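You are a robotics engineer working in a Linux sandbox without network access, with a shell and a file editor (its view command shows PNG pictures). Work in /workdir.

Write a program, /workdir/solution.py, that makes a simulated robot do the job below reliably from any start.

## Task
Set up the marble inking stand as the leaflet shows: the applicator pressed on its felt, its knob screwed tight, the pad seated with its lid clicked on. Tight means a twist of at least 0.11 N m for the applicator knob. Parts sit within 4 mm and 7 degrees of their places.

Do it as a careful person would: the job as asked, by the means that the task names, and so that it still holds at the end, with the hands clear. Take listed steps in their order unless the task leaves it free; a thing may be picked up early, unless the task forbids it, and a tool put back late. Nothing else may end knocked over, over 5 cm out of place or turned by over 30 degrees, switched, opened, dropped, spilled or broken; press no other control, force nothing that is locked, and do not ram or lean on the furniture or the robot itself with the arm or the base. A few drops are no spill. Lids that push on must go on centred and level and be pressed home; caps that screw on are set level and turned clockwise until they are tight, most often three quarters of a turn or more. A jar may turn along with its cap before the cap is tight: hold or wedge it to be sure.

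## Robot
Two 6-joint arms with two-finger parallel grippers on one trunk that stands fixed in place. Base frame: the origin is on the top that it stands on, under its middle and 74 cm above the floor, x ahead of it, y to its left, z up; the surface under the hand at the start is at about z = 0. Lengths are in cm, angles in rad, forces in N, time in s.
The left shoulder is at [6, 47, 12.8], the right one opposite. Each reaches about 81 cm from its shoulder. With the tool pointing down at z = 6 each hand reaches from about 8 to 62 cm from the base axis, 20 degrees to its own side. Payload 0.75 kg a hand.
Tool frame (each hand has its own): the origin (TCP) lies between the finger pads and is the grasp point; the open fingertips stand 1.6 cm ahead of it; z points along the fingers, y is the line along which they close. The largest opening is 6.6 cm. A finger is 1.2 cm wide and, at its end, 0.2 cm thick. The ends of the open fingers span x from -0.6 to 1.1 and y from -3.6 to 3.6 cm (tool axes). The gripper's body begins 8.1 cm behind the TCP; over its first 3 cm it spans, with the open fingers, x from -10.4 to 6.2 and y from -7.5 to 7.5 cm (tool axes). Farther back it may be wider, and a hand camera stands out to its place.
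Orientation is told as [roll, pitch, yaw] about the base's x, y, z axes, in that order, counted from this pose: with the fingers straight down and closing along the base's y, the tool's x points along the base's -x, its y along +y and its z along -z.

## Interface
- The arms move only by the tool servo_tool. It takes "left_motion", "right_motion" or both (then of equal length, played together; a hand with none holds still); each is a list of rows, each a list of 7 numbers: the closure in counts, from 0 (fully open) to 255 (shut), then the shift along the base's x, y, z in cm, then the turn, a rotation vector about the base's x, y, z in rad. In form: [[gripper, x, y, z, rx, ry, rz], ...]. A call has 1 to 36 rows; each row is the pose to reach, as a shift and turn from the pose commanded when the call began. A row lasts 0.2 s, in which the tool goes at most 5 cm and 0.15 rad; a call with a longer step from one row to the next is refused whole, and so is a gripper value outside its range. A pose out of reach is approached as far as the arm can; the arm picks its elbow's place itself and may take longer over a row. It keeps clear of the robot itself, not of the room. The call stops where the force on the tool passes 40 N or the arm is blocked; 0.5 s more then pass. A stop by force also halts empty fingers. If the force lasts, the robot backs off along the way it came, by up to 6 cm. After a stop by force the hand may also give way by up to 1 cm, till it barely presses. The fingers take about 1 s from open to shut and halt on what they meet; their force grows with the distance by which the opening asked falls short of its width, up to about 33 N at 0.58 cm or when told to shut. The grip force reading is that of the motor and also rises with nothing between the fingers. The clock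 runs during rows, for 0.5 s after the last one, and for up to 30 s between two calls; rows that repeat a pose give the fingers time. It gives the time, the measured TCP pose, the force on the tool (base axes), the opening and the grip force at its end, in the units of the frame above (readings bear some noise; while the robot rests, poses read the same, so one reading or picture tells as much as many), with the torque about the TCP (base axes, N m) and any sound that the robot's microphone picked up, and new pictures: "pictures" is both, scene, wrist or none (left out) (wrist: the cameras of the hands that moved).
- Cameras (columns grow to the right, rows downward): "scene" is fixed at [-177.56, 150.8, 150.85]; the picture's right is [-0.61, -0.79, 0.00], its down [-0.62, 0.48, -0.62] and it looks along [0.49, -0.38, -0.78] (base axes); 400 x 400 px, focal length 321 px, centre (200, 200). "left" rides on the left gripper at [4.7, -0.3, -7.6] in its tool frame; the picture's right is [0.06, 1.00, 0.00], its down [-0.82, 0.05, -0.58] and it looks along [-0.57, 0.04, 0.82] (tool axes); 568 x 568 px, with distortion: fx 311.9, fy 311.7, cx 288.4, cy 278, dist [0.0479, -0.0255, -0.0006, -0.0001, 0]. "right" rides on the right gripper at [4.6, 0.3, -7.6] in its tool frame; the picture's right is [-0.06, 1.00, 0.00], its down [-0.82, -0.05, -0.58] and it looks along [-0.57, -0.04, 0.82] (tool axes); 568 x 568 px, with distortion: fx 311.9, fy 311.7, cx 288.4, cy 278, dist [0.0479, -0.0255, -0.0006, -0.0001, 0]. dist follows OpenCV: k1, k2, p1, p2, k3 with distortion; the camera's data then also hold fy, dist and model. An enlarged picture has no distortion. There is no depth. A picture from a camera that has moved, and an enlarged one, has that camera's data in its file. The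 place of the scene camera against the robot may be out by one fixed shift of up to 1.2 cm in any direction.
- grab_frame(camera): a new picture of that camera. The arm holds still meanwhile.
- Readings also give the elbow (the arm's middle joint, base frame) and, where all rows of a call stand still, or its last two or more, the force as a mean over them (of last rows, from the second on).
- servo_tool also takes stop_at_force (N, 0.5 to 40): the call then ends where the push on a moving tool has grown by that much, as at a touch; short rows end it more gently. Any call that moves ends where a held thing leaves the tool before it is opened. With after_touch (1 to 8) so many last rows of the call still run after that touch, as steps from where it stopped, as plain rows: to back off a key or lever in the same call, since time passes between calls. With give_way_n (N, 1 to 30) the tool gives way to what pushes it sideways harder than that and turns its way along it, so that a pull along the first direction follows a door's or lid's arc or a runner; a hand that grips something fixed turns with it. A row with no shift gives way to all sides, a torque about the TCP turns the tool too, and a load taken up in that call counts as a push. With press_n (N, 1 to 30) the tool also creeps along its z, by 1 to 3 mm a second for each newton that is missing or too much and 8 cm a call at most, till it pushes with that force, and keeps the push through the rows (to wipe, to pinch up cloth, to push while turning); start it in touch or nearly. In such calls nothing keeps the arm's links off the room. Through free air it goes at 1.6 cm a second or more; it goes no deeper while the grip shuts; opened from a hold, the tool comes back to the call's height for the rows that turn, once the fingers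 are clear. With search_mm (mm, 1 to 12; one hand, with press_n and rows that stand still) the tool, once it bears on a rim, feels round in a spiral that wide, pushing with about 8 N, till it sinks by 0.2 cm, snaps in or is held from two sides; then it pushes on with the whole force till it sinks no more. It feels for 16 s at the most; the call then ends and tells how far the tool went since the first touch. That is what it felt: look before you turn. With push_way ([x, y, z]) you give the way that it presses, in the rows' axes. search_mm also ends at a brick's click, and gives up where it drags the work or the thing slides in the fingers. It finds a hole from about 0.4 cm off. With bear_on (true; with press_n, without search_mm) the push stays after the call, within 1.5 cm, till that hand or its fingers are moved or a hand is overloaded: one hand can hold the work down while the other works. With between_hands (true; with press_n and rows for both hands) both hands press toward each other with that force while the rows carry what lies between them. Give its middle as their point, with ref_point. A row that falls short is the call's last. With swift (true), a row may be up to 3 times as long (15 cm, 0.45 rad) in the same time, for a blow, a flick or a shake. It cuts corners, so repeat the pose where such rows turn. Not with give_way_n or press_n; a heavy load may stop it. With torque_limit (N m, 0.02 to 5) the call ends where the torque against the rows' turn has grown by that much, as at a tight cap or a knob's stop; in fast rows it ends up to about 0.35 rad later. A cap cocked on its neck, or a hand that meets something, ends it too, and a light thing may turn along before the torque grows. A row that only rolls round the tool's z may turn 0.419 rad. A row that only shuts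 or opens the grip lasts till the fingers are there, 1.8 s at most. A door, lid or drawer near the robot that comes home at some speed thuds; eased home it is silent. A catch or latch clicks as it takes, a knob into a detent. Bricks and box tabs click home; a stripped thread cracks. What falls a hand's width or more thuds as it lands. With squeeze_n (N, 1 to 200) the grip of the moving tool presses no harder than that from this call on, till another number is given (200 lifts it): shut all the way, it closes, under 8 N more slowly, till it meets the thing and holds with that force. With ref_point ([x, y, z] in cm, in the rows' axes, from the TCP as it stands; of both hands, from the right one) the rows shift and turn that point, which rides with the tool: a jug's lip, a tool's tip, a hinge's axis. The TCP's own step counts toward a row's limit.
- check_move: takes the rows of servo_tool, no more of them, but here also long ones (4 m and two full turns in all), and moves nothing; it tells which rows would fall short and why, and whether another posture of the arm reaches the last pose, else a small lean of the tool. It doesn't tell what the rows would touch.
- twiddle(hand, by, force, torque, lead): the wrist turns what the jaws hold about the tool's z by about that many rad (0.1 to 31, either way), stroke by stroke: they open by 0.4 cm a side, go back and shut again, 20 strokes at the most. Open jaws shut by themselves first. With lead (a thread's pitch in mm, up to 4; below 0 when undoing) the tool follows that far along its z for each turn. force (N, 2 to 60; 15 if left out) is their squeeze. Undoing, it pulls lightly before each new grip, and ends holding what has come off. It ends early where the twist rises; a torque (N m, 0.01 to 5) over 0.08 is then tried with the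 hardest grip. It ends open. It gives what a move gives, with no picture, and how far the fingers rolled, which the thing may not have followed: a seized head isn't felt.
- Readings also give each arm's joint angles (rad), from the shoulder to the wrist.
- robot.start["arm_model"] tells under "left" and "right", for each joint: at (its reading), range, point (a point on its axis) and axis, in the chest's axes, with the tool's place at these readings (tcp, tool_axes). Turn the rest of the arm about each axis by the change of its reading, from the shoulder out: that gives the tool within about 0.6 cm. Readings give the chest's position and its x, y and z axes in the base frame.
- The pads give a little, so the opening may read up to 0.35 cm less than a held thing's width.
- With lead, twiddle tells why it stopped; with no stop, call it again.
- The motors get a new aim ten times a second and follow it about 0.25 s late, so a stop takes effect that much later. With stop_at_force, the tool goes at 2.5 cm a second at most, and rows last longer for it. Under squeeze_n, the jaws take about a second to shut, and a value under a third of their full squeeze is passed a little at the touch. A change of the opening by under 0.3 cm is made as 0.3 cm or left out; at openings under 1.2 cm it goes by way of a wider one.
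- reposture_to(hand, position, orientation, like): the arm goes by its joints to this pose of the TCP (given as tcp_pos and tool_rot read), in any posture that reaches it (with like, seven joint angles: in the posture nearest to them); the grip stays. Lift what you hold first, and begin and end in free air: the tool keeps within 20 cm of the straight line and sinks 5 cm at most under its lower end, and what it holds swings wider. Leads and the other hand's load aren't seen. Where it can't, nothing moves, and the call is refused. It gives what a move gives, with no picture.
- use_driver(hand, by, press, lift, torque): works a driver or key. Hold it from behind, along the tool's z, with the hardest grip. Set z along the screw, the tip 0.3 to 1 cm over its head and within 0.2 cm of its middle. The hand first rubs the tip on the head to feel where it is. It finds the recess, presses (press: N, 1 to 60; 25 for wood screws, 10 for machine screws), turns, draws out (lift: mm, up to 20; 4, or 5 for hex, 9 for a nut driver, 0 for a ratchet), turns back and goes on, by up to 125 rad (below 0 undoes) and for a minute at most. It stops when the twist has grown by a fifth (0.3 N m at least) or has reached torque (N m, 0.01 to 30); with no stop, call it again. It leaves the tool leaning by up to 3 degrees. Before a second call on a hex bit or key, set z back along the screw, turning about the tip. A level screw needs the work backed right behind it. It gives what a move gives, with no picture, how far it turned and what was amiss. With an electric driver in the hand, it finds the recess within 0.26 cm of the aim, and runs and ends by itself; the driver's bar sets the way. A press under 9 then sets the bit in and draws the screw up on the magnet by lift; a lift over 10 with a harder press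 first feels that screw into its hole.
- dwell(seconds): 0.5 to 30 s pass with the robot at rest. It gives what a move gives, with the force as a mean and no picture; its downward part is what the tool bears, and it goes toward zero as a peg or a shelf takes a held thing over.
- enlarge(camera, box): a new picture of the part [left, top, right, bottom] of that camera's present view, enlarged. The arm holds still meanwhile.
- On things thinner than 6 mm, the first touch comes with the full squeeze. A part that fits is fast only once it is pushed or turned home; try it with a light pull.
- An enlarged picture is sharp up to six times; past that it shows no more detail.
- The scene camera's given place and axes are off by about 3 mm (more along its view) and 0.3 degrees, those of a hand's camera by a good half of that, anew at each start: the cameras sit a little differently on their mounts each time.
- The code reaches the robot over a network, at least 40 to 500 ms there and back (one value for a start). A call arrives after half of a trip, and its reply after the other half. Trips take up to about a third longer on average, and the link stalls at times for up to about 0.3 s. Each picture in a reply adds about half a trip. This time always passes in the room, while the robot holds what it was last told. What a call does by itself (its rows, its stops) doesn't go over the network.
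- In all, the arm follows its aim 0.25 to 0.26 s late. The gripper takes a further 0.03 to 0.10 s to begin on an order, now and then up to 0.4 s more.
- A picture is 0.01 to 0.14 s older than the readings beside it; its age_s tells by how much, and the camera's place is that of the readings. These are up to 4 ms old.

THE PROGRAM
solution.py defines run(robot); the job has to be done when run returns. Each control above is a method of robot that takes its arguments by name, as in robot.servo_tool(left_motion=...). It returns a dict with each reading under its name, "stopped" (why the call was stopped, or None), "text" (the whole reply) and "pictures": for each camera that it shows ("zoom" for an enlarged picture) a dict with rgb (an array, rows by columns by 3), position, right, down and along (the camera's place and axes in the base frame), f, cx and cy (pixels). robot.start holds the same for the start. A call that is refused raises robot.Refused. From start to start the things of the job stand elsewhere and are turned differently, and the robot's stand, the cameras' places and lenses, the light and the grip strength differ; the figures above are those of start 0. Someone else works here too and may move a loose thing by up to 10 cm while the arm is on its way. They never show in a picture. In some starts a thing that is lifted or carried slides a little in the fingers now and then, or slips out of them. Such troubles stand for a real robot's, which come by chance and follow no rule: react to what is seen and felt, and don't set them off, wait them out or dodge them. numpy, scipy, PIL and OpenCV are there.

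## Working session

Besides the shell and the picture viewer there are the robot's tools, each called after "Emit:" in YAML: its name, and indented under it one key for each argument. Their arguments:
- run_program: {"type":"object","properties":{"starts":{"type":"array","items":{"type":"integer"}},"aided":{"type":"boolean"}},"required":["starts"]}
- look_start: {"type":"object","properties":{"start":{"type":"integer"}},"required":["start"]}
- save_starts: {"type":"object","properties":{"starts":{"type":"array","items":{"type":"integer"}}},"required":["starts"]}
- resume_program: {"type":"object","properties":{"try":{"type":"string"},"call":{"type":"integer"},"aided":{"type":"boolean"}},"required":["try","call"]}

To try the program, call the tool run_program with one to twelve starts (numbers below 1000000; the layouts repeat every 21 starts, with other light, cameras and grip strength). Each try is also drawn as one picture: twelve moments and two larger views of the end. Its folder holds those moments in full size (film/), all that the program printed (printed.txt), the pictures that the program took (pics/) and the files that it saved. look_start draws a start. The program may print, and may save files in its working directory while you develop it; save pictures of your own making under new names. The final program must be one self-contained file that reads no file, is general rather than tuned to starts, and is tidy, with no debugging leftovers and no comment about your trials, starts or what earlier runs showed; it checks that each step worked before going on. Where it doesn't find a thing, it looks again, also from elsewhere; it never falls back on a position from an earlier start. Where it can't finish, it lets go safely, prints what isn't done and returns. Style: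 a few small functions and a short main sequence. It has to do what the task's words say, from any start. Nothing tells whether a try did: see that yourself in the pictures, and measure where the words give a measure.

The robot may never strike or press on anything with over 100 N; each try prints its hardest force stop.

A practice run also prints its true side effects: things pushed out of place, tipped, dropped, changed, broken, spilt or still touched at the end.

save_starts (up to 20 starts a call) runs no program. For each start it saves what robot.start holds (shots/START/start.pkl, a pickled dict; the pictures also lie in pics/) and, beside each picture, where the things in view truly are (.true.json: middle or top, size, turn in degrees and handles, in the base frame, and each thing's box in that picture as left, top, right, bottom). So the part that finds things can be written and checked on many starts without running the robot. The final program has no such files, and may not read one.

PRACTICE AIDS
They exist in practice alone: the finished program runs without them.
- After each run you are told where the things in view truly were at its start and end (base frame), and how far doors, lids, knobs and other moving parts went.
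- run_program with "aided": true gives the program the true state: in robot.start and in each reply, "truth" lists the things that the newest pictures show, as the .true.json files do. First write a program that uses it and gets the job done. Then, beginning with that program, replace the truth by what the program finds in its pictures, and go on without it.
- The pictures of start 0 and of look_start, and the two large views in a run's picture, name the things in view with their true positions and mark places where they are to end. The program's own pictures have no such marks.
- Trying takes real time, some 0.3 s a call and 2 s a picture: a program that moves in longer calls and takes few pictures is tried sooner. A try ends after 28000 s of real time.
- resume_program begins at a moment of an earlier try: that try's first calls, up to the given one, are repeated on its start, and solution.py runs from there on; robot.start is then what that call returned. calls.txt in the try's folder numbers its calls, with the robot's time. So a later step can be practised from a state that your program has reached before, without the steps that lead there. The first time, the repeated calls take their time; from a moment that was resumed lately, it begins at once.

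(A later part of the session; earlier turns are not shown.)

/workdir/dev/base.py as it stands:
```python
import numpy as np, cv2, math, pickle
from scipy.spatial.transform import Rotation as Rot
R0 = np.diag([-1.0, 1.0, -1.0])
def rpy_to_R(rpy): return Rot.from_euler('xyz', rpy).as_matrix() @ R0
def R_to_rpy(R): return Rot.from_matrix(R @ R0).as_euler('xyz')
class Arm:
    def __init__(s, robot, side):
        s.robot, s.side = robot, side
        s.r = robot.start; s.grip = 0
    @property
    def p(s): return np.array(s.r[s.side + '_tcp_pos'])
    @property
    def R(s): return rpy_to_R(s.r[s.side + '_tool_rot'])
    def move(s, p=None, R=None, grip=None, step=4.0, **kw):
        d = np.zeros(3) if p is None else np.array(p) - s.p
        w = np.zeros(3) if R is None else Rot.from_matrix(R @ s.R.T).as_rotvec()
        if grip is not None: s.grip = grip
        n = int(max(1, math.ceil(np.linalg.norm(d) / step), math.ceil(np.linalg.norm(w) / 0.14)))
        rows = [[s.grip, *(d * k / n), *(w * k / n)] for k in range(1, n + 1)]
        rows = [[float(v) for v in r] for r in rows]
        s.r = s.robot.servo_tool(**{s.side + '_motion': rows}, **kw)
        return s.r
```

Emit:
run_program:
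  starts: [0]
  aided: true

```text
start 0: the program ran to its end; ended at 11 s after 7 calls; force stops 0; side effects: none; picture: runs/003_start0/film.png
truly, at the start (base frame, cm): marble inking stand middle [20.6, 0.4, 1.1], turned 18.0 degrees; applicator block middle [27.2, 25.8, 2.3], turned -1.0 degrees; small solvent pad middle [26.5, -38.2, 1.2], turned 126.0 degrees; solvent pad lid middle [1.1, -17.6, 0.7], turned -177.0 degrees; craft foil roll middle [68.0, -53.0, 7.5], turned 90.0 degrees; applicator parts board middle [20.0, 24.1, 0.8], turned -76.0 degrees; solvent pad board middle [17.3, -23.3, 0.4], turned -76.0 degrees; inking leaflet middle [48.8, 6.3, 13.3], turned -76.0 degrees
truly, at the end (base frame, cm): marble inking stand middle [20.6, 0.4, 1.1], turned 18.0 degrees; white blending felt middle [17.0, 18.8, 1.8], turned -76.0 degrees; applicator block middle [27.2, 25.8, 2.3], turned -1.0 degrees; small solvent pad middle [26.5, -38.2, 1.2], turned 126.0 degrees; applicator knob middle [19.6, 34.4, 2.2], turned 159.0 degrees; solvent pad lid middle [1.1, -17.6, 0.7], turned -177.0 degrees; applicator parts board middle [20.0, 24.1, 0.8], turned -76.0 degrees; solvent pad board middle [17.3, -23.3, 0.4], turned -76.0 degrees; inking leaflet middle [48.8, 6.3, 13.3], turned -76.0 degrees
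494, -0.003]
right_elbow: [9.99, -47.01, 43.11]
left joints allow a turn about the tool's z of: [4.189, -1.745]
chest position: [-0.0, 0.0, 12.8]
chest axes: [[1.0, 0.0, 0.0], [0.0, 1.0, 0.0], [0.0, 0.0, 1.0]]

t: 6.7
left_tcp_pos: [12.11, 2.99, 13.08]
left_tool_rot: [0.03, 0.309, 0.007]
left_wrist_force: [3.5, -7.4, 0.2]
left_moment: [0.11, 0.02, -0.02]
left_gripper_width: 6.59
left_grasp_force: 0.0
left_joint angles: [1.304, 0.387, 0.0, 1.393, 0.291, 1.478, 1.26]
left_elbow: [10.5, 30.71, 38.3]
right_tcp_pos: [39.56, -46.97, 20.37]
right_tool_rot: [-0.002, 0.016, 0.006]
right_wrist_force: [-2.1, -0.4, -0.4]
right_moment: [-0.03, -0.13, -0.01]
right_gripper_width: 6.59
right_grasp_force: 0.1
right_joint angles: [0.002, -0.065, 0.0, 1.728, -0.002, 1.494, -0.003]
right_elbow: [9.99, -47.01, 43.11]
left joints allow a turn about the tool's z of: [4.189, -1.745]
chest position: [-0.0, 0.0, 12.8]
chest axes: [[1.0, 0.0, 0.0], [0.0, 1.0, 0.0], [0.0, 0.0, 1.0]]

t: 8.6
left_tcp_pos: [17.94, 23.73, 22.91]
left_tool_rot: [-0.026, 0.304, -0.003]
left_wrist_force: [3.4, -4.9, 1.3]
left_moment: [-0.14, -0.05, 0.05]
left_gripper_width: 6.59
left_grasp_force: 0.0
left_joint angles: [0.904, -0.229, 0.0, 1.847, 0.257, 1.691, 0.913]
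left_elbow: [5.39, 47.79, 43.4]
right_tcp_pos: [39.56, -46.97, 20.37]
right_tool_rot: [-0.002, 0.016, 0.006]
right_wrist_force: [-2.2, -0.1, 0.7]
right_moment: [-0.04, -0.1, -0.01]
right_gripper_width: 6.59
right_grasp_force: 0.1
right_joint angles: [0.002, -0.065, 0.0, 1.728, -0.002, 1.494, -0.003]
right_elbow: [9.99, -47.01, 43.11]
left joints allow a turn about the tool's z of: [3.84, -2.094]
chest position: [-0.0, 0.0, 12.8]
chest axes: [[1.0, 0.0, 0.0], [0.0, 1.0, 0.0], [0.0, 0.0, 1.0]]

t: 11.0
left_tcp_pos: [17.91, 23.81, 22.88]
left_tool_rot: [-0.025, 0.306, -0.004]
left_wrist_force: [2.3, -4.2, 1.1]
left_moment: [-0.14, -0.04, 0.07]
left_gripper_width: 6.59
left_grasp_force: 0.1
left_joint angles: [0.904, -0.229, 0.0, 1.848, 0.255, 1.693, 0.911]
left_elbow: [5.39, 47.79, 43.4]
right_tcp_pos: [18.13, -24.24, 25.03]
right_tool_rot: [-0.012, 0.283, -0.005]
right_wrist_force: [-1.7, -2.9, -1.9]
right_moment: [0.06, -0.14, -0.02]
right_gripper_width: 6.59
right_grasp_force: 0.1
right_joint angles: [0.913, -0.227, 0.0, 1.772, 0.222, 1.778, 0.942]
right_elbow: [5.4, -47.8, 43.41]
right joints allow a turn about the tool's z of: [2.094, -4.014]
chest position: [-0.0, 0.0, 12.8]
chest axes: [[1.0, 0.0, 0.0], [0.0, 1.0, 0.0], [0.0, 0.0, 1.0]]
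```

```bash
cd /workdir; ls -R runs/003_start0; cat runs/003_start0/calls.txt; head -60 runs/003_start0/printed.txt
```

```text
runs/003_start0:
calls.txt
film
film.png
pics
printed.txt
solution.py

runs/003_start0/film:
00_0s.png
01_0s.png
02_5s.png
03_5s.png
04_5s.png
05_5s.png
06_11s.png
07_11s.png
08_11s.png
09_11s.png
10_11s.png
11_11s.png

runs/003_start0/pics:
000_left.json
000_left.png
000_right.json
000_right.png
000_scene.json
000_scene.png
001_left.json
001_left.png
002_left.json
002_left.png
003_zoom.json
003_zoom.png
004_left.json
004_left.png
006_left.json
006_left.png
007_left.json
007_left.png
008_right.json
008_right.png
1 1.4 s servo_tool
2 3.0 s servo_tool
3 3.2 s enlarge
4 5.3 s servo_tool
5 6.7 s servo_tool
6 8.6 s servo_tool
7 11.0 s servo_tool
t: 1.4
left_tcp_pos: [24.87, 20.15, 29.96]
left_tool_rot: [0.0, -0.295, -0.298]
left_wrist_force: [-0.9, 2.5, -1.0]
left_moment: [0.12, 0.08, 0.02]
left_gripper_width: 6.59
left_grasp_force: 0.0
left_joint angles: [1.084, -0.229, 0.0, 1.607, -0.206, 1.552, 0.764]
left_elbow: [5.5, 47.91, 43.4]
right_tcp_pos: [39.54, -46.97, 20.35]
right_tool_rot: [-0.002, 0.014, 0.006]
right_wrist_force: [-2.8, -0.7, -1.0]
right_moment: [0.01, -0.17, 0.0]
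right_gripper_width: 6.59
right_grasp_force: 0.1
right_joint angles: [0.002, -0.066, 0.0, 1.73, -0.002, 1.492, -0.003]
right_elbow: [9.99, -47.01, 43.11]
left joints allow a turn about the tool's z of: [3.665, -2.269]
chest position: [-0.0, 0.0, 12.8]
chest axes: [[1.0, 0.0, 0.0], [0.0, 1.0, 0.0], [0.0, 0.0, 1.0]]

t: 3.0
left_tcp_pos: [24.08, 5.06, 27.49]
left_tool_rot: [0.021, -0.504, -0.022]
left_wrist_force: [-1.1, 7.0, -4.3]
left_moment: [-0.09, 0.05, -0.11]
left_gripper_width: 6.59
left_grasp_force: 0.1
left_joint angles: [1.374, 0.257, 0.0, 1.159, -0.496, 1.623, 1.302]
left_elbow: [8.61, 33.89, 40.3]
right_tcp_pos: [39.55, -46.97, 20.36]
right_tool_rot: [-0.002, 0.014, 0.006]
right_wrist_force: [-1.9, -0.8, -1.8]
right_moment: [-0.04, -0.11, 0.0]
right_gripper_width: 6.59
right_grasp_force: 0.0
right_joint angles: [0.002, -0.065, 0.0, 1.73, -0.002, 1.494, -0.003]
right_elbow: [9.99, -47.01, 43.11]
left joints allow a turn about the tool's z of: [4.363, -1.745]
chest position: [-0.0, 0.0, 12.8]
chest axes: [[1.0, 0.0, 0.0], [0.0, 1.0, 0.0], [0.0, 0.0, 1.0]]

t: 5.3
left_tcp_pos: [18.05, 2.82, 22.58]
left_tool_rot: [-0.006, 0.283, 0.019]
left_wrist_force: [-0.5, 1.5, 0.6]
left_moment: [-0.14, -0.12, 0.06]
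left_gripper_width: 6.59
left_grasp_force: 0.0
left_joint angles: [1.19, 0.419, 0.0, 1.019, 0.274, 1.792, 1.258]
left_elbow: [12.59, 30.59, 37.8]
right_tcp_pos: [39.55, -46.97, 20.37]
right_tool_rot: [-0.002, 0.016, 0.006]
right_wrist_force: [-2.0, -0.1, -1.7]
right_moment: [-0.03, -0.12, 0.02]
right_gripper_width: 6.59
right_grasp_force: 0.1
right_joint angles: [0.002, -0.065, 0.0, 1.73, -0.002, 1.494, -0.003]
right_elbow: [9.99, -47.01, 43.11]
left joints allow a turn about the tool's z of: [4.189, -1.745]
```

View /workdir/runs/003_start0/film.png

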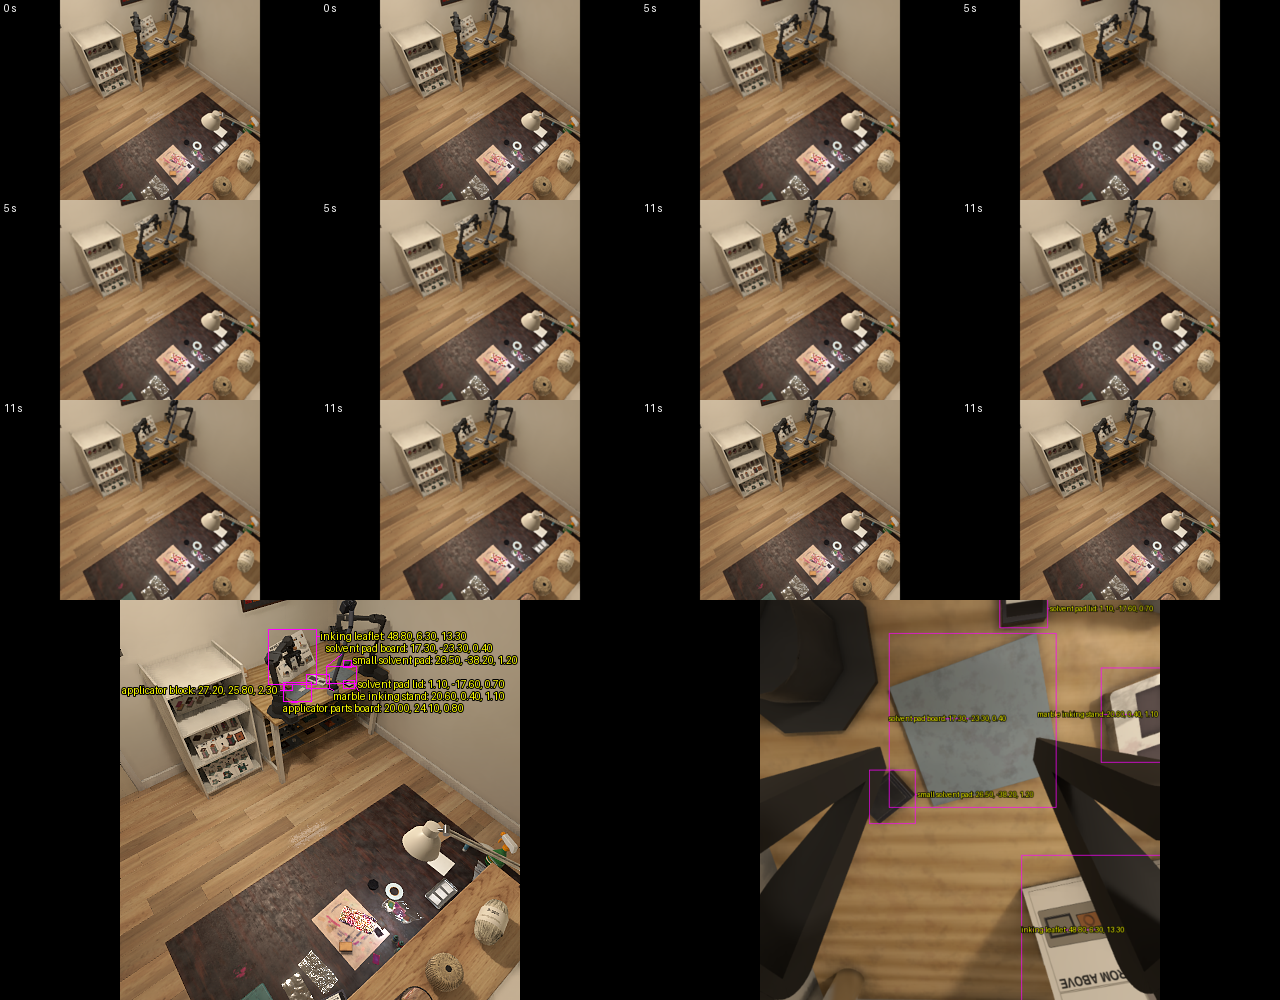

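```bash
cd /workdir; cat > dev/mont.py <<'EOF'
import sys, cv2, numpy as np
def mont(files, out, cols=3, size=None, rot=False):
    ims=[]
    for f in files:
        im=cv2.imread(f) if isinstance(f,str) else f
        if rot: im=im[::-1,::-1].copy()
        if size: im=cv2.resize(im,(size,int(size*im.shape[0]/im.shape[1])),interpolation=cv2.INTER_AREA if size<im.shape[1] else cv2.INTER_CUBIC)
        if isinstance(f,str): cv2.putText(im,'/'.join(f.split('/')[-3::2]),(3,12),0,0.4,(0,255,255),1)
        ims.append(im)
    h=max(i.shape[0] for i in ims); w=max(i.shape[1] for i in ims)
    rows=(len(ims)+cols-1)//cols
    M=np.zeros((rows*h,cols*w,3),np.uint8)
    for k,i in enumerate(ims): M[k//cols*h:k//cols*h+i.shape[0],k%cols*w:k%cols*w+i.shape[1]]=i
    cv2.imwrite(out,M)
if __name__=='__main__':
    out,cols,size,rot=sys.argv[1],int(sys.argv[2]),int(sys.argv[3]),int(sys.argv[4])
    mont(sys.argv[5:],out,cols,size or None,rot)
EOF
python3 dev/mont.py /tmp/m.png 3 568 1 runs/003_start0/pics/00[1-8]*.png
```

```text
(no output)
```

View /tmp/m.png

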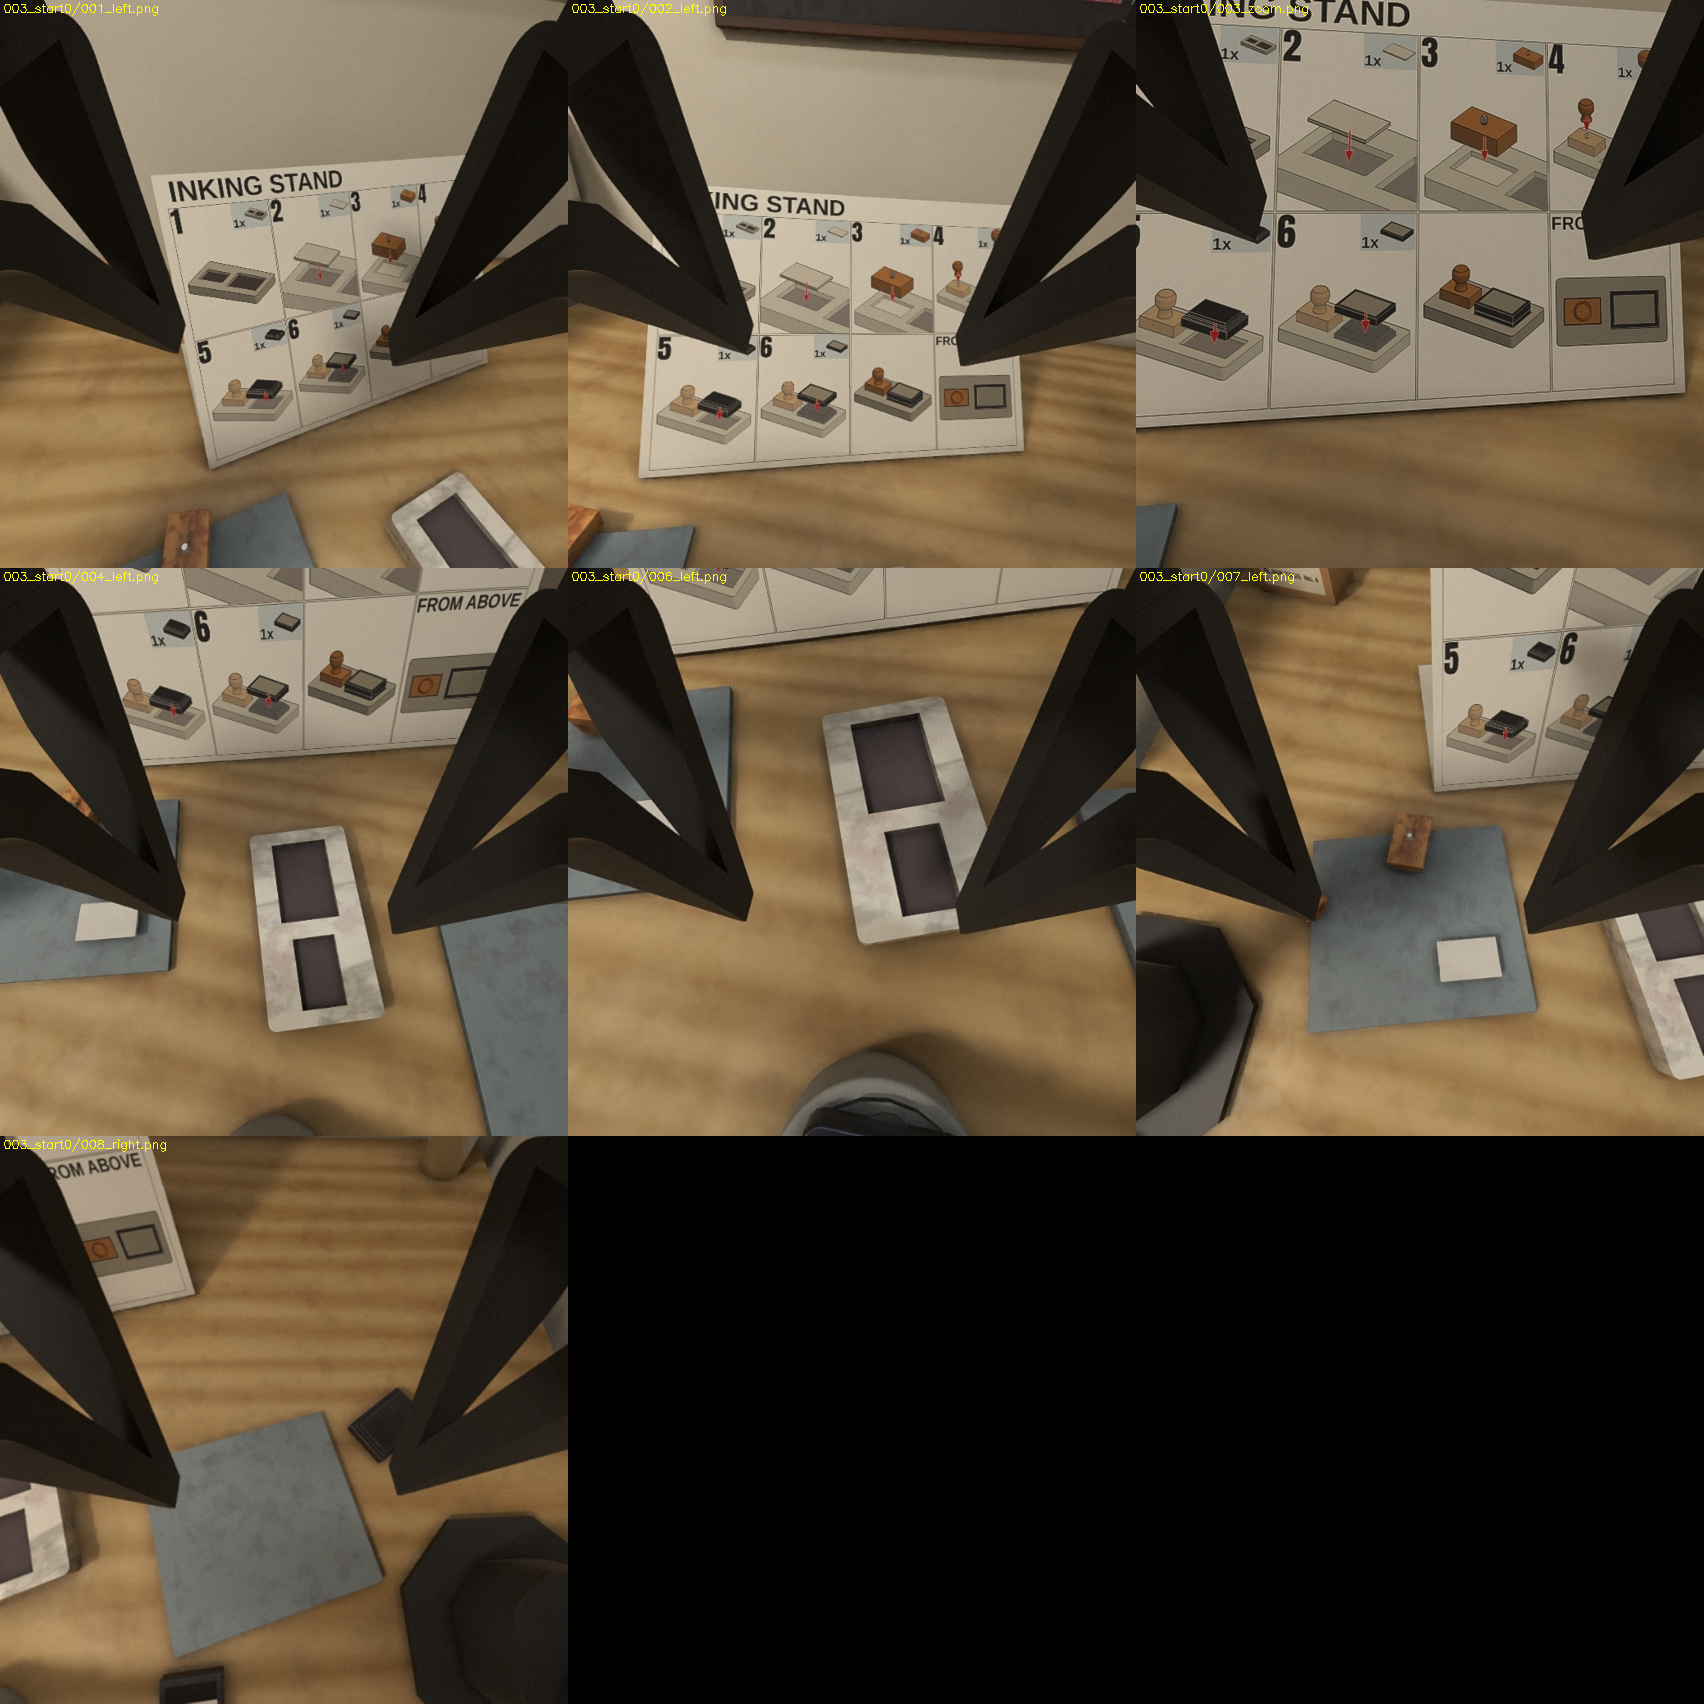

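```bash
cd /workdir; cat dev/base.py > solution.py; cat >> solution.py <<'EOF'
CAM = {'left': (np.array([4.7,-0.3,-7.6]), np.array([-0.57,0.04,0.82])), 'right': (np.array([4.6,0.3,-7.6]), np.array([-0.57,-0.04,0.82]))}
def run(robot):
    L, Rr = Arm(robot, 'left'), Arm(robot, 'right')
    def view(A, target, dist, rpy, zoom=None):
        R = rpy_to_R(rpy)
        c, a = CAM[A.side]
        a = a + np.array([0.82,0,0.58])*0.3; a/=np.linalg.norm(a)
        p = np.array(target) - R @ a * dist - R @ c
        A.move([*A.p[:2], max(A.p[2], 14)], pictures='none')
        A.move([*p[:2], max(p[2], 14)], R, pictures='none')
        r = A.move(p, R, pictures='wrist')
        print(A.side, target, p, r[A.side+'_tcp_pos'], r[A.side+'_tool_rot'], r['stopped'])
        for t in r.get('truth', []): print('    ', t)
        if zoom:
            pic = r['pictures'][A.side]
            v = np.array(target) - pic['position']
            u = pic['cx'] + pic['f'] * v @ pic['right'] / (v @ pic['along']); w = pic['cy'] + pic['f'] * v @ pic['down'] / (v @ pic['along'])
            robot.enlarge(camera=A.side, box=[int(max(0,u-zoom)), int(max(0,w-zoom)), int(min(567,u+zoom)), int(min(567,w+zoom))])
    view(L, [19.6, 34.4, 2.2], 15, [0, 0, 0], 110)
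    view(L, [19.6, 34.4, 2.2], 15, [0, -0.6, -1.9], 110)
    view(L, [17, 18.8, 1.8], 16, [0, -0.7, -1.3], 110)
    view(L, [27.2, 25.8, 2.3], 16, [0, -0.6, -1.0], 110)
    view(L, [20.6, 0.4, 1.1], 20, [0, -0.4, -1.26], 160)
    L.move([20,30,25], rpy_to_R([0,0,0]), pictures='none')
    view(Rr, [26.5, -38.2, 1.2], 16, [0, -0.5, 0], 120)
    view(Rr, [1.1, -17.6, 0.7], 16, [0, -0.5, 1.57], 120)
    view(Rr, [26.5, -38.2, 1.2], 16, [0, 0.2, 0], 120)
EOF
```

```text
(no output)
```

Emit:
run_program:
  starts: [0]
  aided: true

```text
start 0: the program crashed; ended at 33 s after 29 calls; force stops 0; side effects: none; picture: runs/004_start0/film.png
truly, at the start (base frame, cm): marble inking stand middle [20.6, 0.4, 1.1], turned 18.0 degrees; applicator block middle [27.2, 25.8, 2.3], turned -1.0 degrees; small solvent pad middle [26.5, -38.2, 1.2], turned 126.0 degrees; solvent pad lid middle [1.1, -17.6, 0.7], turned -177.0 degrees; craft foil roll middle [68.0, -53.0, 7.5], turned 90.0 degrees; applicator parts board middle [20.0, 24.1, 0.8], turned -76.0 degrees; solvent pad board middle [17.3, -23.3, 0.4], turned -76.0 degrees; inking leaflet middle [48.8, 6.3, 13.3], turned -76.0 degrees
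truly, at the end (base frame, cm): marble inking stand middle [20.6, 0.4, 1.1], turned 18.0 degrees; applicator block middle [27.2, 25.8, 2.3], turned -1.0 degrees; small solvent pad middle [26.5, -38.2, 1.2], turned 126.0 degrees; solvent pad lid middle [1.1, -17.6, 0.7], turned -177.0 degrees; solvent pad board middle [17.3, -23.3, 0.4], turned -76.0 degrees; applicator parts board middle [20.0, 24.1, 0.8], turned -76.0 degrees; inking leaflet middle [48.8, 6.3, 13.3], turned -76.0 degrees
], 'yaw': -76.0, 'tilt': 0, 'foot_top_z': [0.0, 0.8]}
     {'name': 'applicator parts board', 'centre': [20.0, 24.1, 0.8], 'size': [20.0, 18.0, 1.6], 'yaw': -76.0, 'tilt': 0, 'foot_top_z': [0.0, 1.6]}
     {'name': 'inking leaflet', 'centre': [48.8, 6.3, 13.3], 'size': [42.0, 19.3, 26.5], 'yaw': -76.0, 'tilt': 0, 'foot_top_z': [0.0, 26.5]}
right [1.1, -17.6, 0.7] [  0.78513408 -21.55538695   7.20048306] [23.71, -40.73, 12.89] [-0.04, -0.401, -0.099] stopped in row 3 (right hand): the arm was blocked (upper arm on something outside); the commanded pose is now the measured one
     {'name': 'marble inking stand', 'centre': [20.6, 0.4, 1.1], 'size': [17.6, 9.6, 2.1], 'yaw': 18.0, 'tilt': 0, 'foot_top_z': [0.0, 2.1]}
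     {'name': 'applicator block', 'centre': [27.2, 25.8, 2.3], 'size': [5.6, 3.6, 3.0], 'yaw': -1.0, 'tilt': 0, 'foot_top_z': [0.8, 3.8]}
     {'name': 'small solvent pad', 'centre': [26.5, -38.2, 1.2], 'size': [7.6, 5.2, 2.3], 'yaw': 126.0, 'tilt': 0, 'foot_top_z': [0.0, 2.3]}
     {'name': 'solvent pad lid', 'centre': [1.1, -17.6, 0.7], 'size': [7.6, 5.2, 1.3], 'yaw': -177.0, 'tilt': 0, 'foot_top_z': [0.0, 1.3]}
     {'name': 'solvent pad board', 'centre': [17.3, -23.3, 0.4], 'size': [20.0, 18.0, 0.8], 'yaw': -76.0, 'tilt': 0, 'foot_top_z': [0.0, 0.8]}
     {'name': 'applicator parts board', 'centre': [20.0, 24.1, 0.8], 'size': [20.0, 18.0, 1.6], 'yaw': -76.0, 'tilt': 0, 'foot_top_z': [0.0, 1.6]}
     {'name': 'inking leaflet', 'centre': [48.8, 6.3, 13.3], 'size': [42.0, 19.3, 26.5], 'yaw': -76.0, 'tilt': 0, 'foot_top_z': [0.0, 26.5]}
Traceback (most recent call last):
  File "solution.py", line 48, in run
    view(Rr, [1.1, -17.6, 0.7], 16, [0, -0.5, 1.57], 120)
    ~~~~^^^^^^^^^^^^^^^^^^^^^^^^^^^^^^^^^^^^^^^^^^^^^^^^^
  File "solution.py", line 40, in view
    robot.enlarge(camera=A.side, box=[int(max(0,u-zoom)), int(max(0,w-zoom)), int(min(567,u+zoom)), int(min(567,w+zoom))])
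    ~~~~~~~~~~~~~^^^^^^^^^^^^^^^^^^^^^^^^^^^^^^^^^^^^^^^^^^^^^^^^^^^^^^^^^^^^^^^^^^^^^^^^^^^^^^^^^^^^^^^^^^^^^^^^^^^^^^^^^
Refused: 1236 is not a number from 0 to 568
```

```bash
cd /workdir; grep -v "^     {" runs/004_start0/printed.txt | head -12; grep -E "knob|felt" runs/004_start0/printed.txt | head -3; python3 dev/mont.py /tmp/m.png 3 500 1 runs/004_start0/pics/*zoom.png
```

```text
left [19.6, 34.4, 2.2] [19.65478129 34.12651621  8.85107222] [19.53, 34.18, 9.12] [-0.006, -0.009, -0.002] None
left [19.6, 34.4, 2.2] [20.5406922  37.99943848  7.72029862] [20.72, 37.98, 8.2] [0.009, -0.6, -1.915] None
left [17, 18.8, 1.8] [15.33760644 23.62281319  7.44946431] [15.58, 23.28, 8.03] [0.019, -0.71, -1.314] None
left [27.2, 25.8, 2.3] [24.50509336 29.42013947  8.42956727] [24.76, 29.12, 9.13] [0.005, -0.61, -1.005] None
left [20.6, 0.4, 1.1] [18.3790932   5.7949236  11.01976715] [18.5, 5.36, 11.68] [0.0, -0.41, -1.264] None
right [26.5, -38.2, 1.2] [ 22.54436357 -37.88828396   7.70048306] [24.51, -40.6, 11.84] [0.005, -0.459, -0.145] stopped in row 2 (right hand): the arm was blocked (upper arm on something outside); the commanded pose is now the measured one
right [1.1, -17.6, 0.7] [  0.78513408 -21.55538695   7.20048306] [23.71, -40.73, 12.89] [-0.04, -0.401, -0.099] stopped in row 3 (right hand): the arm was blocked (upper arm on something outside); the commanded pose is now the measured one
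Traceback (most recent call last):
```

View /tmp/m.png

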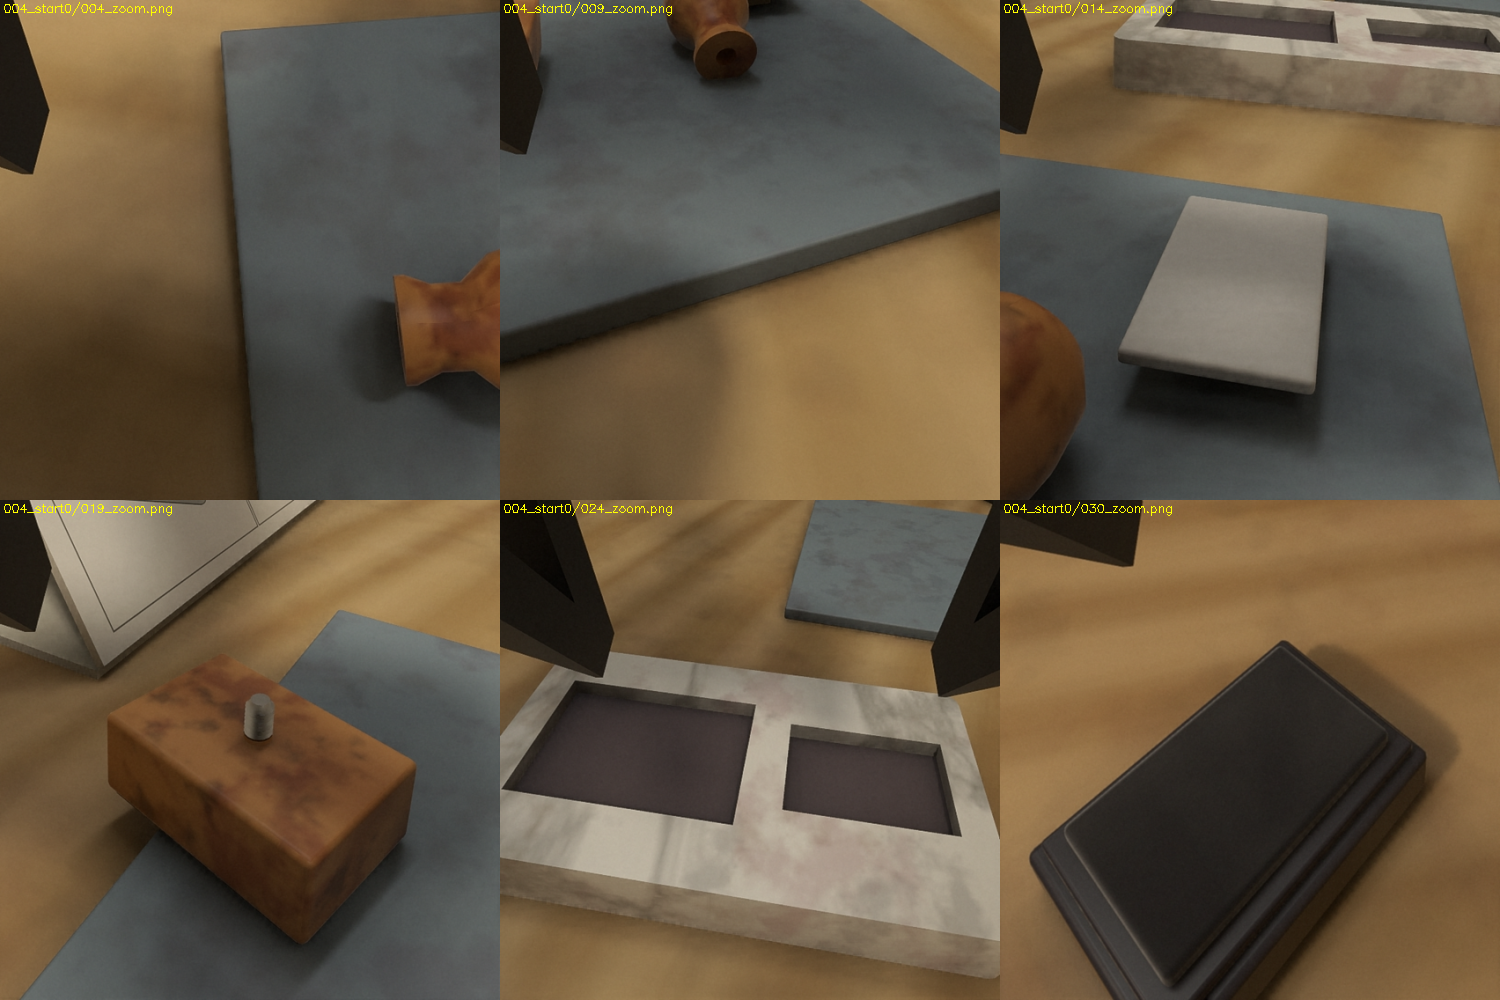

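```bash
cd /workdir; grep -E "knob|^left|^right" runs/004_start0/printed.txt | cut -c1-220; cat dev/base.py > solution.py; cat >> solution.py <<'EOF'
def run(robot):
    L, Rr = Arm(robot, 'left'), Arm(robot, 'right')
    pic = robot.start['pictures']['scene']
    v = np.array([20,0,10]) - pic['position']
    u = pic['cx'] + pic['f'] * v @ pic['right'] / (v @ pic['along']); w = pic['cy'] + pic['f'] * v @ pic['down'] / (v @ pic['along'])
    z = 85 * pic['f'] / (v @ pic['along'])
    robot.enlarge(camera='scene', box=[int(max(0,u-z)), int(max(0,w-z)), int(min(400,u+z)), int(min(400,w+z))])
EOF
```

```text
left [19.6, 34.4, 2.2] [19.65478129 34.12651621  8.85107222] [19.53, 34.18, 9.12] [-0.006, -0.009, -0.002] None
     {'name': 'applicator knob', 'centre': [19.7, 33.9, 2.1], 'size': [2.8, 2.8, 3.8], 'yaw': 120.0, 'tilt': 82, 'foot_top_z': [0.3, 4.0]}
left [19.6, 34.4, 2.2] [20.5406922  37.99943848  7.72029862] [20.72, 37.98, 8.2] [0.009, -0.6, -1.915] None
     {'name': 'applicator knob', 'centre': [18.9, 24.6, 2.1], 'size': [2.8, 2.8, 3.8], 'yaw': 178.0, 'tilt': 78, 'foot_top_z': [-0.2, 4.4]}
left [17, 18.8, 1.8] [15.33760644 23.62281319  7.44946431] [15.58, 23.28, 8.03] [0.019, -0.71, -1.314] None
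     {'name': 'applicator knob', 'centre': [18.9, 24.6, 2.1], 'size': [2.8, 2.8, 3.8], 'yaw': 178.0, 'tilt': 78, 'foot_top_z': [-0.2, 4.4]}
left [27.2, 25.8, 2.3] [24.50509336 29.42013947  8.42956727] [24.76, 29.12, 9.13] [0.005, -0.61, -1.005] None
     {'name': 'applicator knob', 'centre': [18.9, 24.6, 2.1], 'size': [2.8, 2.8, 3.8], 'yaw': 178.0, 'tilt': 78, 'foot_top_z': [-0.2, 4.4]}
left [20.6, 0.4, 1.1] [18.3790932   5.7949236  11.01976715] [18.5, 5.36, 11.68] [0.0, -0.41, -1.264] None
right [26.5, -38.2, 1.2] [ 22.54436357 -37.88828396   7.70048306] [24.51, -40.6, 11.84] [0.005, -0.459, -0.145] stopped in row 2 (right hand): the arm was blocked (upper arm on something outside); the commanded pose is n
right [1.1, -17.6, 0.7] [  0.78513408 -21.55538695   7.20048306] [23.71, -40.73, 12.89] [-0.04, -0.401, -0.099] stopped in row 3 (right hand): the arm was blocked (upper arm on something outside); the commanded pose is n
```

Emit:
run_program:
  starts: [0,2,9,12]
  aided: true

```text
start 0: the program ran to its end; ended at 0 s after 1 calls; force stops 0; side effects: none; picture: runs/005_start0/film.png
truly, at the start (base frame, cm): marble inking stand middle [20.6, 0.4, 1.1], turned 18.0 degrees; applicator block middle [27.2, 25.8, 2.3], turned -1.0 degrees; small solvent pad middle [26.5, -38.2, 1.2], turned 126.0 degrees; solvent pad lid middle [1.1, -17.6, 0.7], turned -177.0 degrees; craft foil roll middle [68.0, -53.0, 7.5], turned 90.0 degrees; applicator parts board middle [20.0, 24.1, 0.8], turned -76.0 degrees; solvent pad board middle [17.3, -23.3, 0.4], turned -76.0 degrees; inking leaflet middle [48.8, 6.3, 13.3], turned -76.0 degrees
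truly, at the end (base frame, cm): marble inking stand middle [20.6, 0.4, 1.1], turned 18.0 degrees; white blending felt middle [17.0, 18.8, 1.8], turned -76.0 degrees; applicator block middle [27.2, 25.8, 2.3], turned -1.0 degrees; small solvent pad middle [26.5, -38.2, 1.2], turned 126.0 degrees; solvent pad lid middle [1.1, -17.6, 0.7], turned -177.0 degrees; craft foil roll middle [68.0, -53.0, 7.5], turned 90.0 degrees; applicator parts board middle [20.0, 24.1, 0.8], turned -76.0 degrees; solvent pad board middle [17.3, -23.3, 0.4], turned -76.0 degrees; inking leaflet middle [48.8, 6.3, 13.3], turned -76.0 degrees

start 2: the program ran to its end; ended at 0 s after 1 calls; force stops 0; side effects: none; picture: runs/005_start2/film.png
truly, at the start (base frame, cm): marble inking stand middle [20.0, -4.1, 1.1], turned -148.0 degrees; applicator block middle [25.6, 15.3, 2.1], turned 161.0 degrees; small solvent pad middle [5.2, -27.0, 1.8], turned -19.0 degrees; solvent pad lid middle [19.3, -19.3, 1.5], turned -29.0 degrees; inking leaflet middle [48.9, -6.0, 13.3], turned -110.0 degrees; applicator parts board middle [15.9, 25.7, 0.8], turned -86.0 degrees; solvent pad board middle [15.6, -25.8, 0.4], turned -94.0 degrees; blank tag carton middle [67.0, 48.0, 3.0], turned -98.0 degrees
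truly, at the end (base frame, cm): marble inking stand middle [20.0, -4.1, 1.1], turned -148.0 degrees; white blending felt middle [12.0, 20.9, 1.8], turned -86.0 degrees; applicator block middle [25.6, 15.3, 2.1], turned 161.0 degrees; small solvent pad middle [5.2, -27.0, 1.8], turned -19.0 degrees; applicator knob middle [17.6, 32.5, 2.2], turned 8.0 degrees; solvent pad lid middle [19.3, -19.3, 1.5], turned -29.0 degrees; inking leaflet middle [48.9, -6.0, 13.3], turned -110.0 degrees; applicator parts board middle [15.9, 25.7, 0.8], turned -86.0 degrees; solvent pad board middle [15.6, -25.8, 0.4], turned -94.0 degrees; blank tag carton middle [67.0, 48.0, 3.0], turned -98.0 degrees

start 9: the program ran to its end; ended at 1 s after 1 calls; force stops 0; side effects: none; picture: runs/005_start9/film.png
truly, at the start (base frame, cm): marble inking stand middle [16.7, 1.9, 1.1], turned -49.0 degrees; white blending felt middle [20.8, -20.1, 1.8], turned 83.0 degrees; applicator block middle [24.2, -29.8, 2.3], turned 11.0 degrees; small solvent pad middle [26.8, 27.1, 2.0], turned 158.0 degrees; solvent pad lid middle [26.9, 16.0, 1.5], turned -1.0 degrees; applicator parts board middle [16.1, -24.1, 0.8], turned 83.0 degrees; solvent pad board middle [18.3, 23.3, 0.4], turned 90.0 degrees
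truly, at the end (base frame, cm): marble inking stand middle [16.7, 1.9, 1.1], turned -49.0 degrees; white blending felt middle [20.8, -20.1, 1.8], turned 83.0 degrees; applicator block middle [24.2, -29.8, 2.3], turned 11.0 degrees; small solvent pad middle [26.8, 27.1, 2.0], turned 158.0 degrees; applicator knob middle [8.9, -29.9, 2.2], turned -84.0 degrees; solvent pad lid middle [26.9, 16.0, 1.5], turned -1.0 degrees; applicator parts board middle [16.1, -24.1, 0.8], turned 83.0 degrees; solvent pad board middle [18.3, 23.3, 0.4], turned 90.0 degrees

start 12: the program ran to its end; ended at 1 s after 1 calls; force stops 0; side effects: none; picture: runs/005_start12/film.png
truly, at the start (base frame, cm): marble inking stand middle [16.8, -2.8, 1.1], turned -90.0 degrees; applicator block middle [22.9, 12.6, 1.5], turned -151.0 degrees; small solvent pad middle [21.9, -20.2, 1.2], turned 151.0 degrees; solvent pad lid middle [-3.3, -21.9, 1.5], turned -19.0 degrees; craft foil roll middle [63.0, -58.0, 7.5], turned 90.0 degrees; blank tag carton middle [62.0, 43.0, 3.0], turned -98.0 degrees; inking leaflet middle [43.5, -4.7, 13.3], turned -99.0 degrees
truly, at the end (base frame, cm): marble inking stand middle [16.8, -2.8, 1.1], turned -90.0 degrees; white blending felt middle [3.2, 15.8, 1.8], turned -95.0 degrees; applicator block middle [22.9, 12.6, 1.5], turned -151.0 degrees; small solvent pad middle [21.9, -20.2, 1.2], turned 151.0 degrees; applicator knob middle [3.7, 29.2, 2.2], turned 169.0 degrees; solvent pad lid middle [-3.3, -21.9, 1.5], turned -19.0 degrees; craft foil roll middle [63.0, -58.0, 7.5], turned 90.0 degrees; blank tag carton middle [62.0, 43.0, 3.0], turned -98.0 degrees; inking leaflet middle [43.5, -4.7, 13.3], turned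 -99.0 degrees
```

```bash
cd /workdir; python3 dev/mont.py /tmp/m.png 2 600 0 runs/005_start*/pics/*zoom.png; python3 -c "
import cv2; print(cv2.imread('runs/005_start0/pics/001_zoom.png').shape, cv2.imread('runs/004_start0/pics/004_zoom.png').shape)"; cat runs/004_start0/pics/004_zoom.json
```

```text
(400, 400, 3) (568, 568, 3)
{"position": [14.83, 33.95, 16.71], "right": [-0.0578, 0.9983, -0.006], "down": [0.8131, 0.0506, 0.5799], "along": [0.5793, 0.0286, -0.8146], "f": 810.0, "cx": 269.5, "cy": 534.1, "age_s": 0.048}
```

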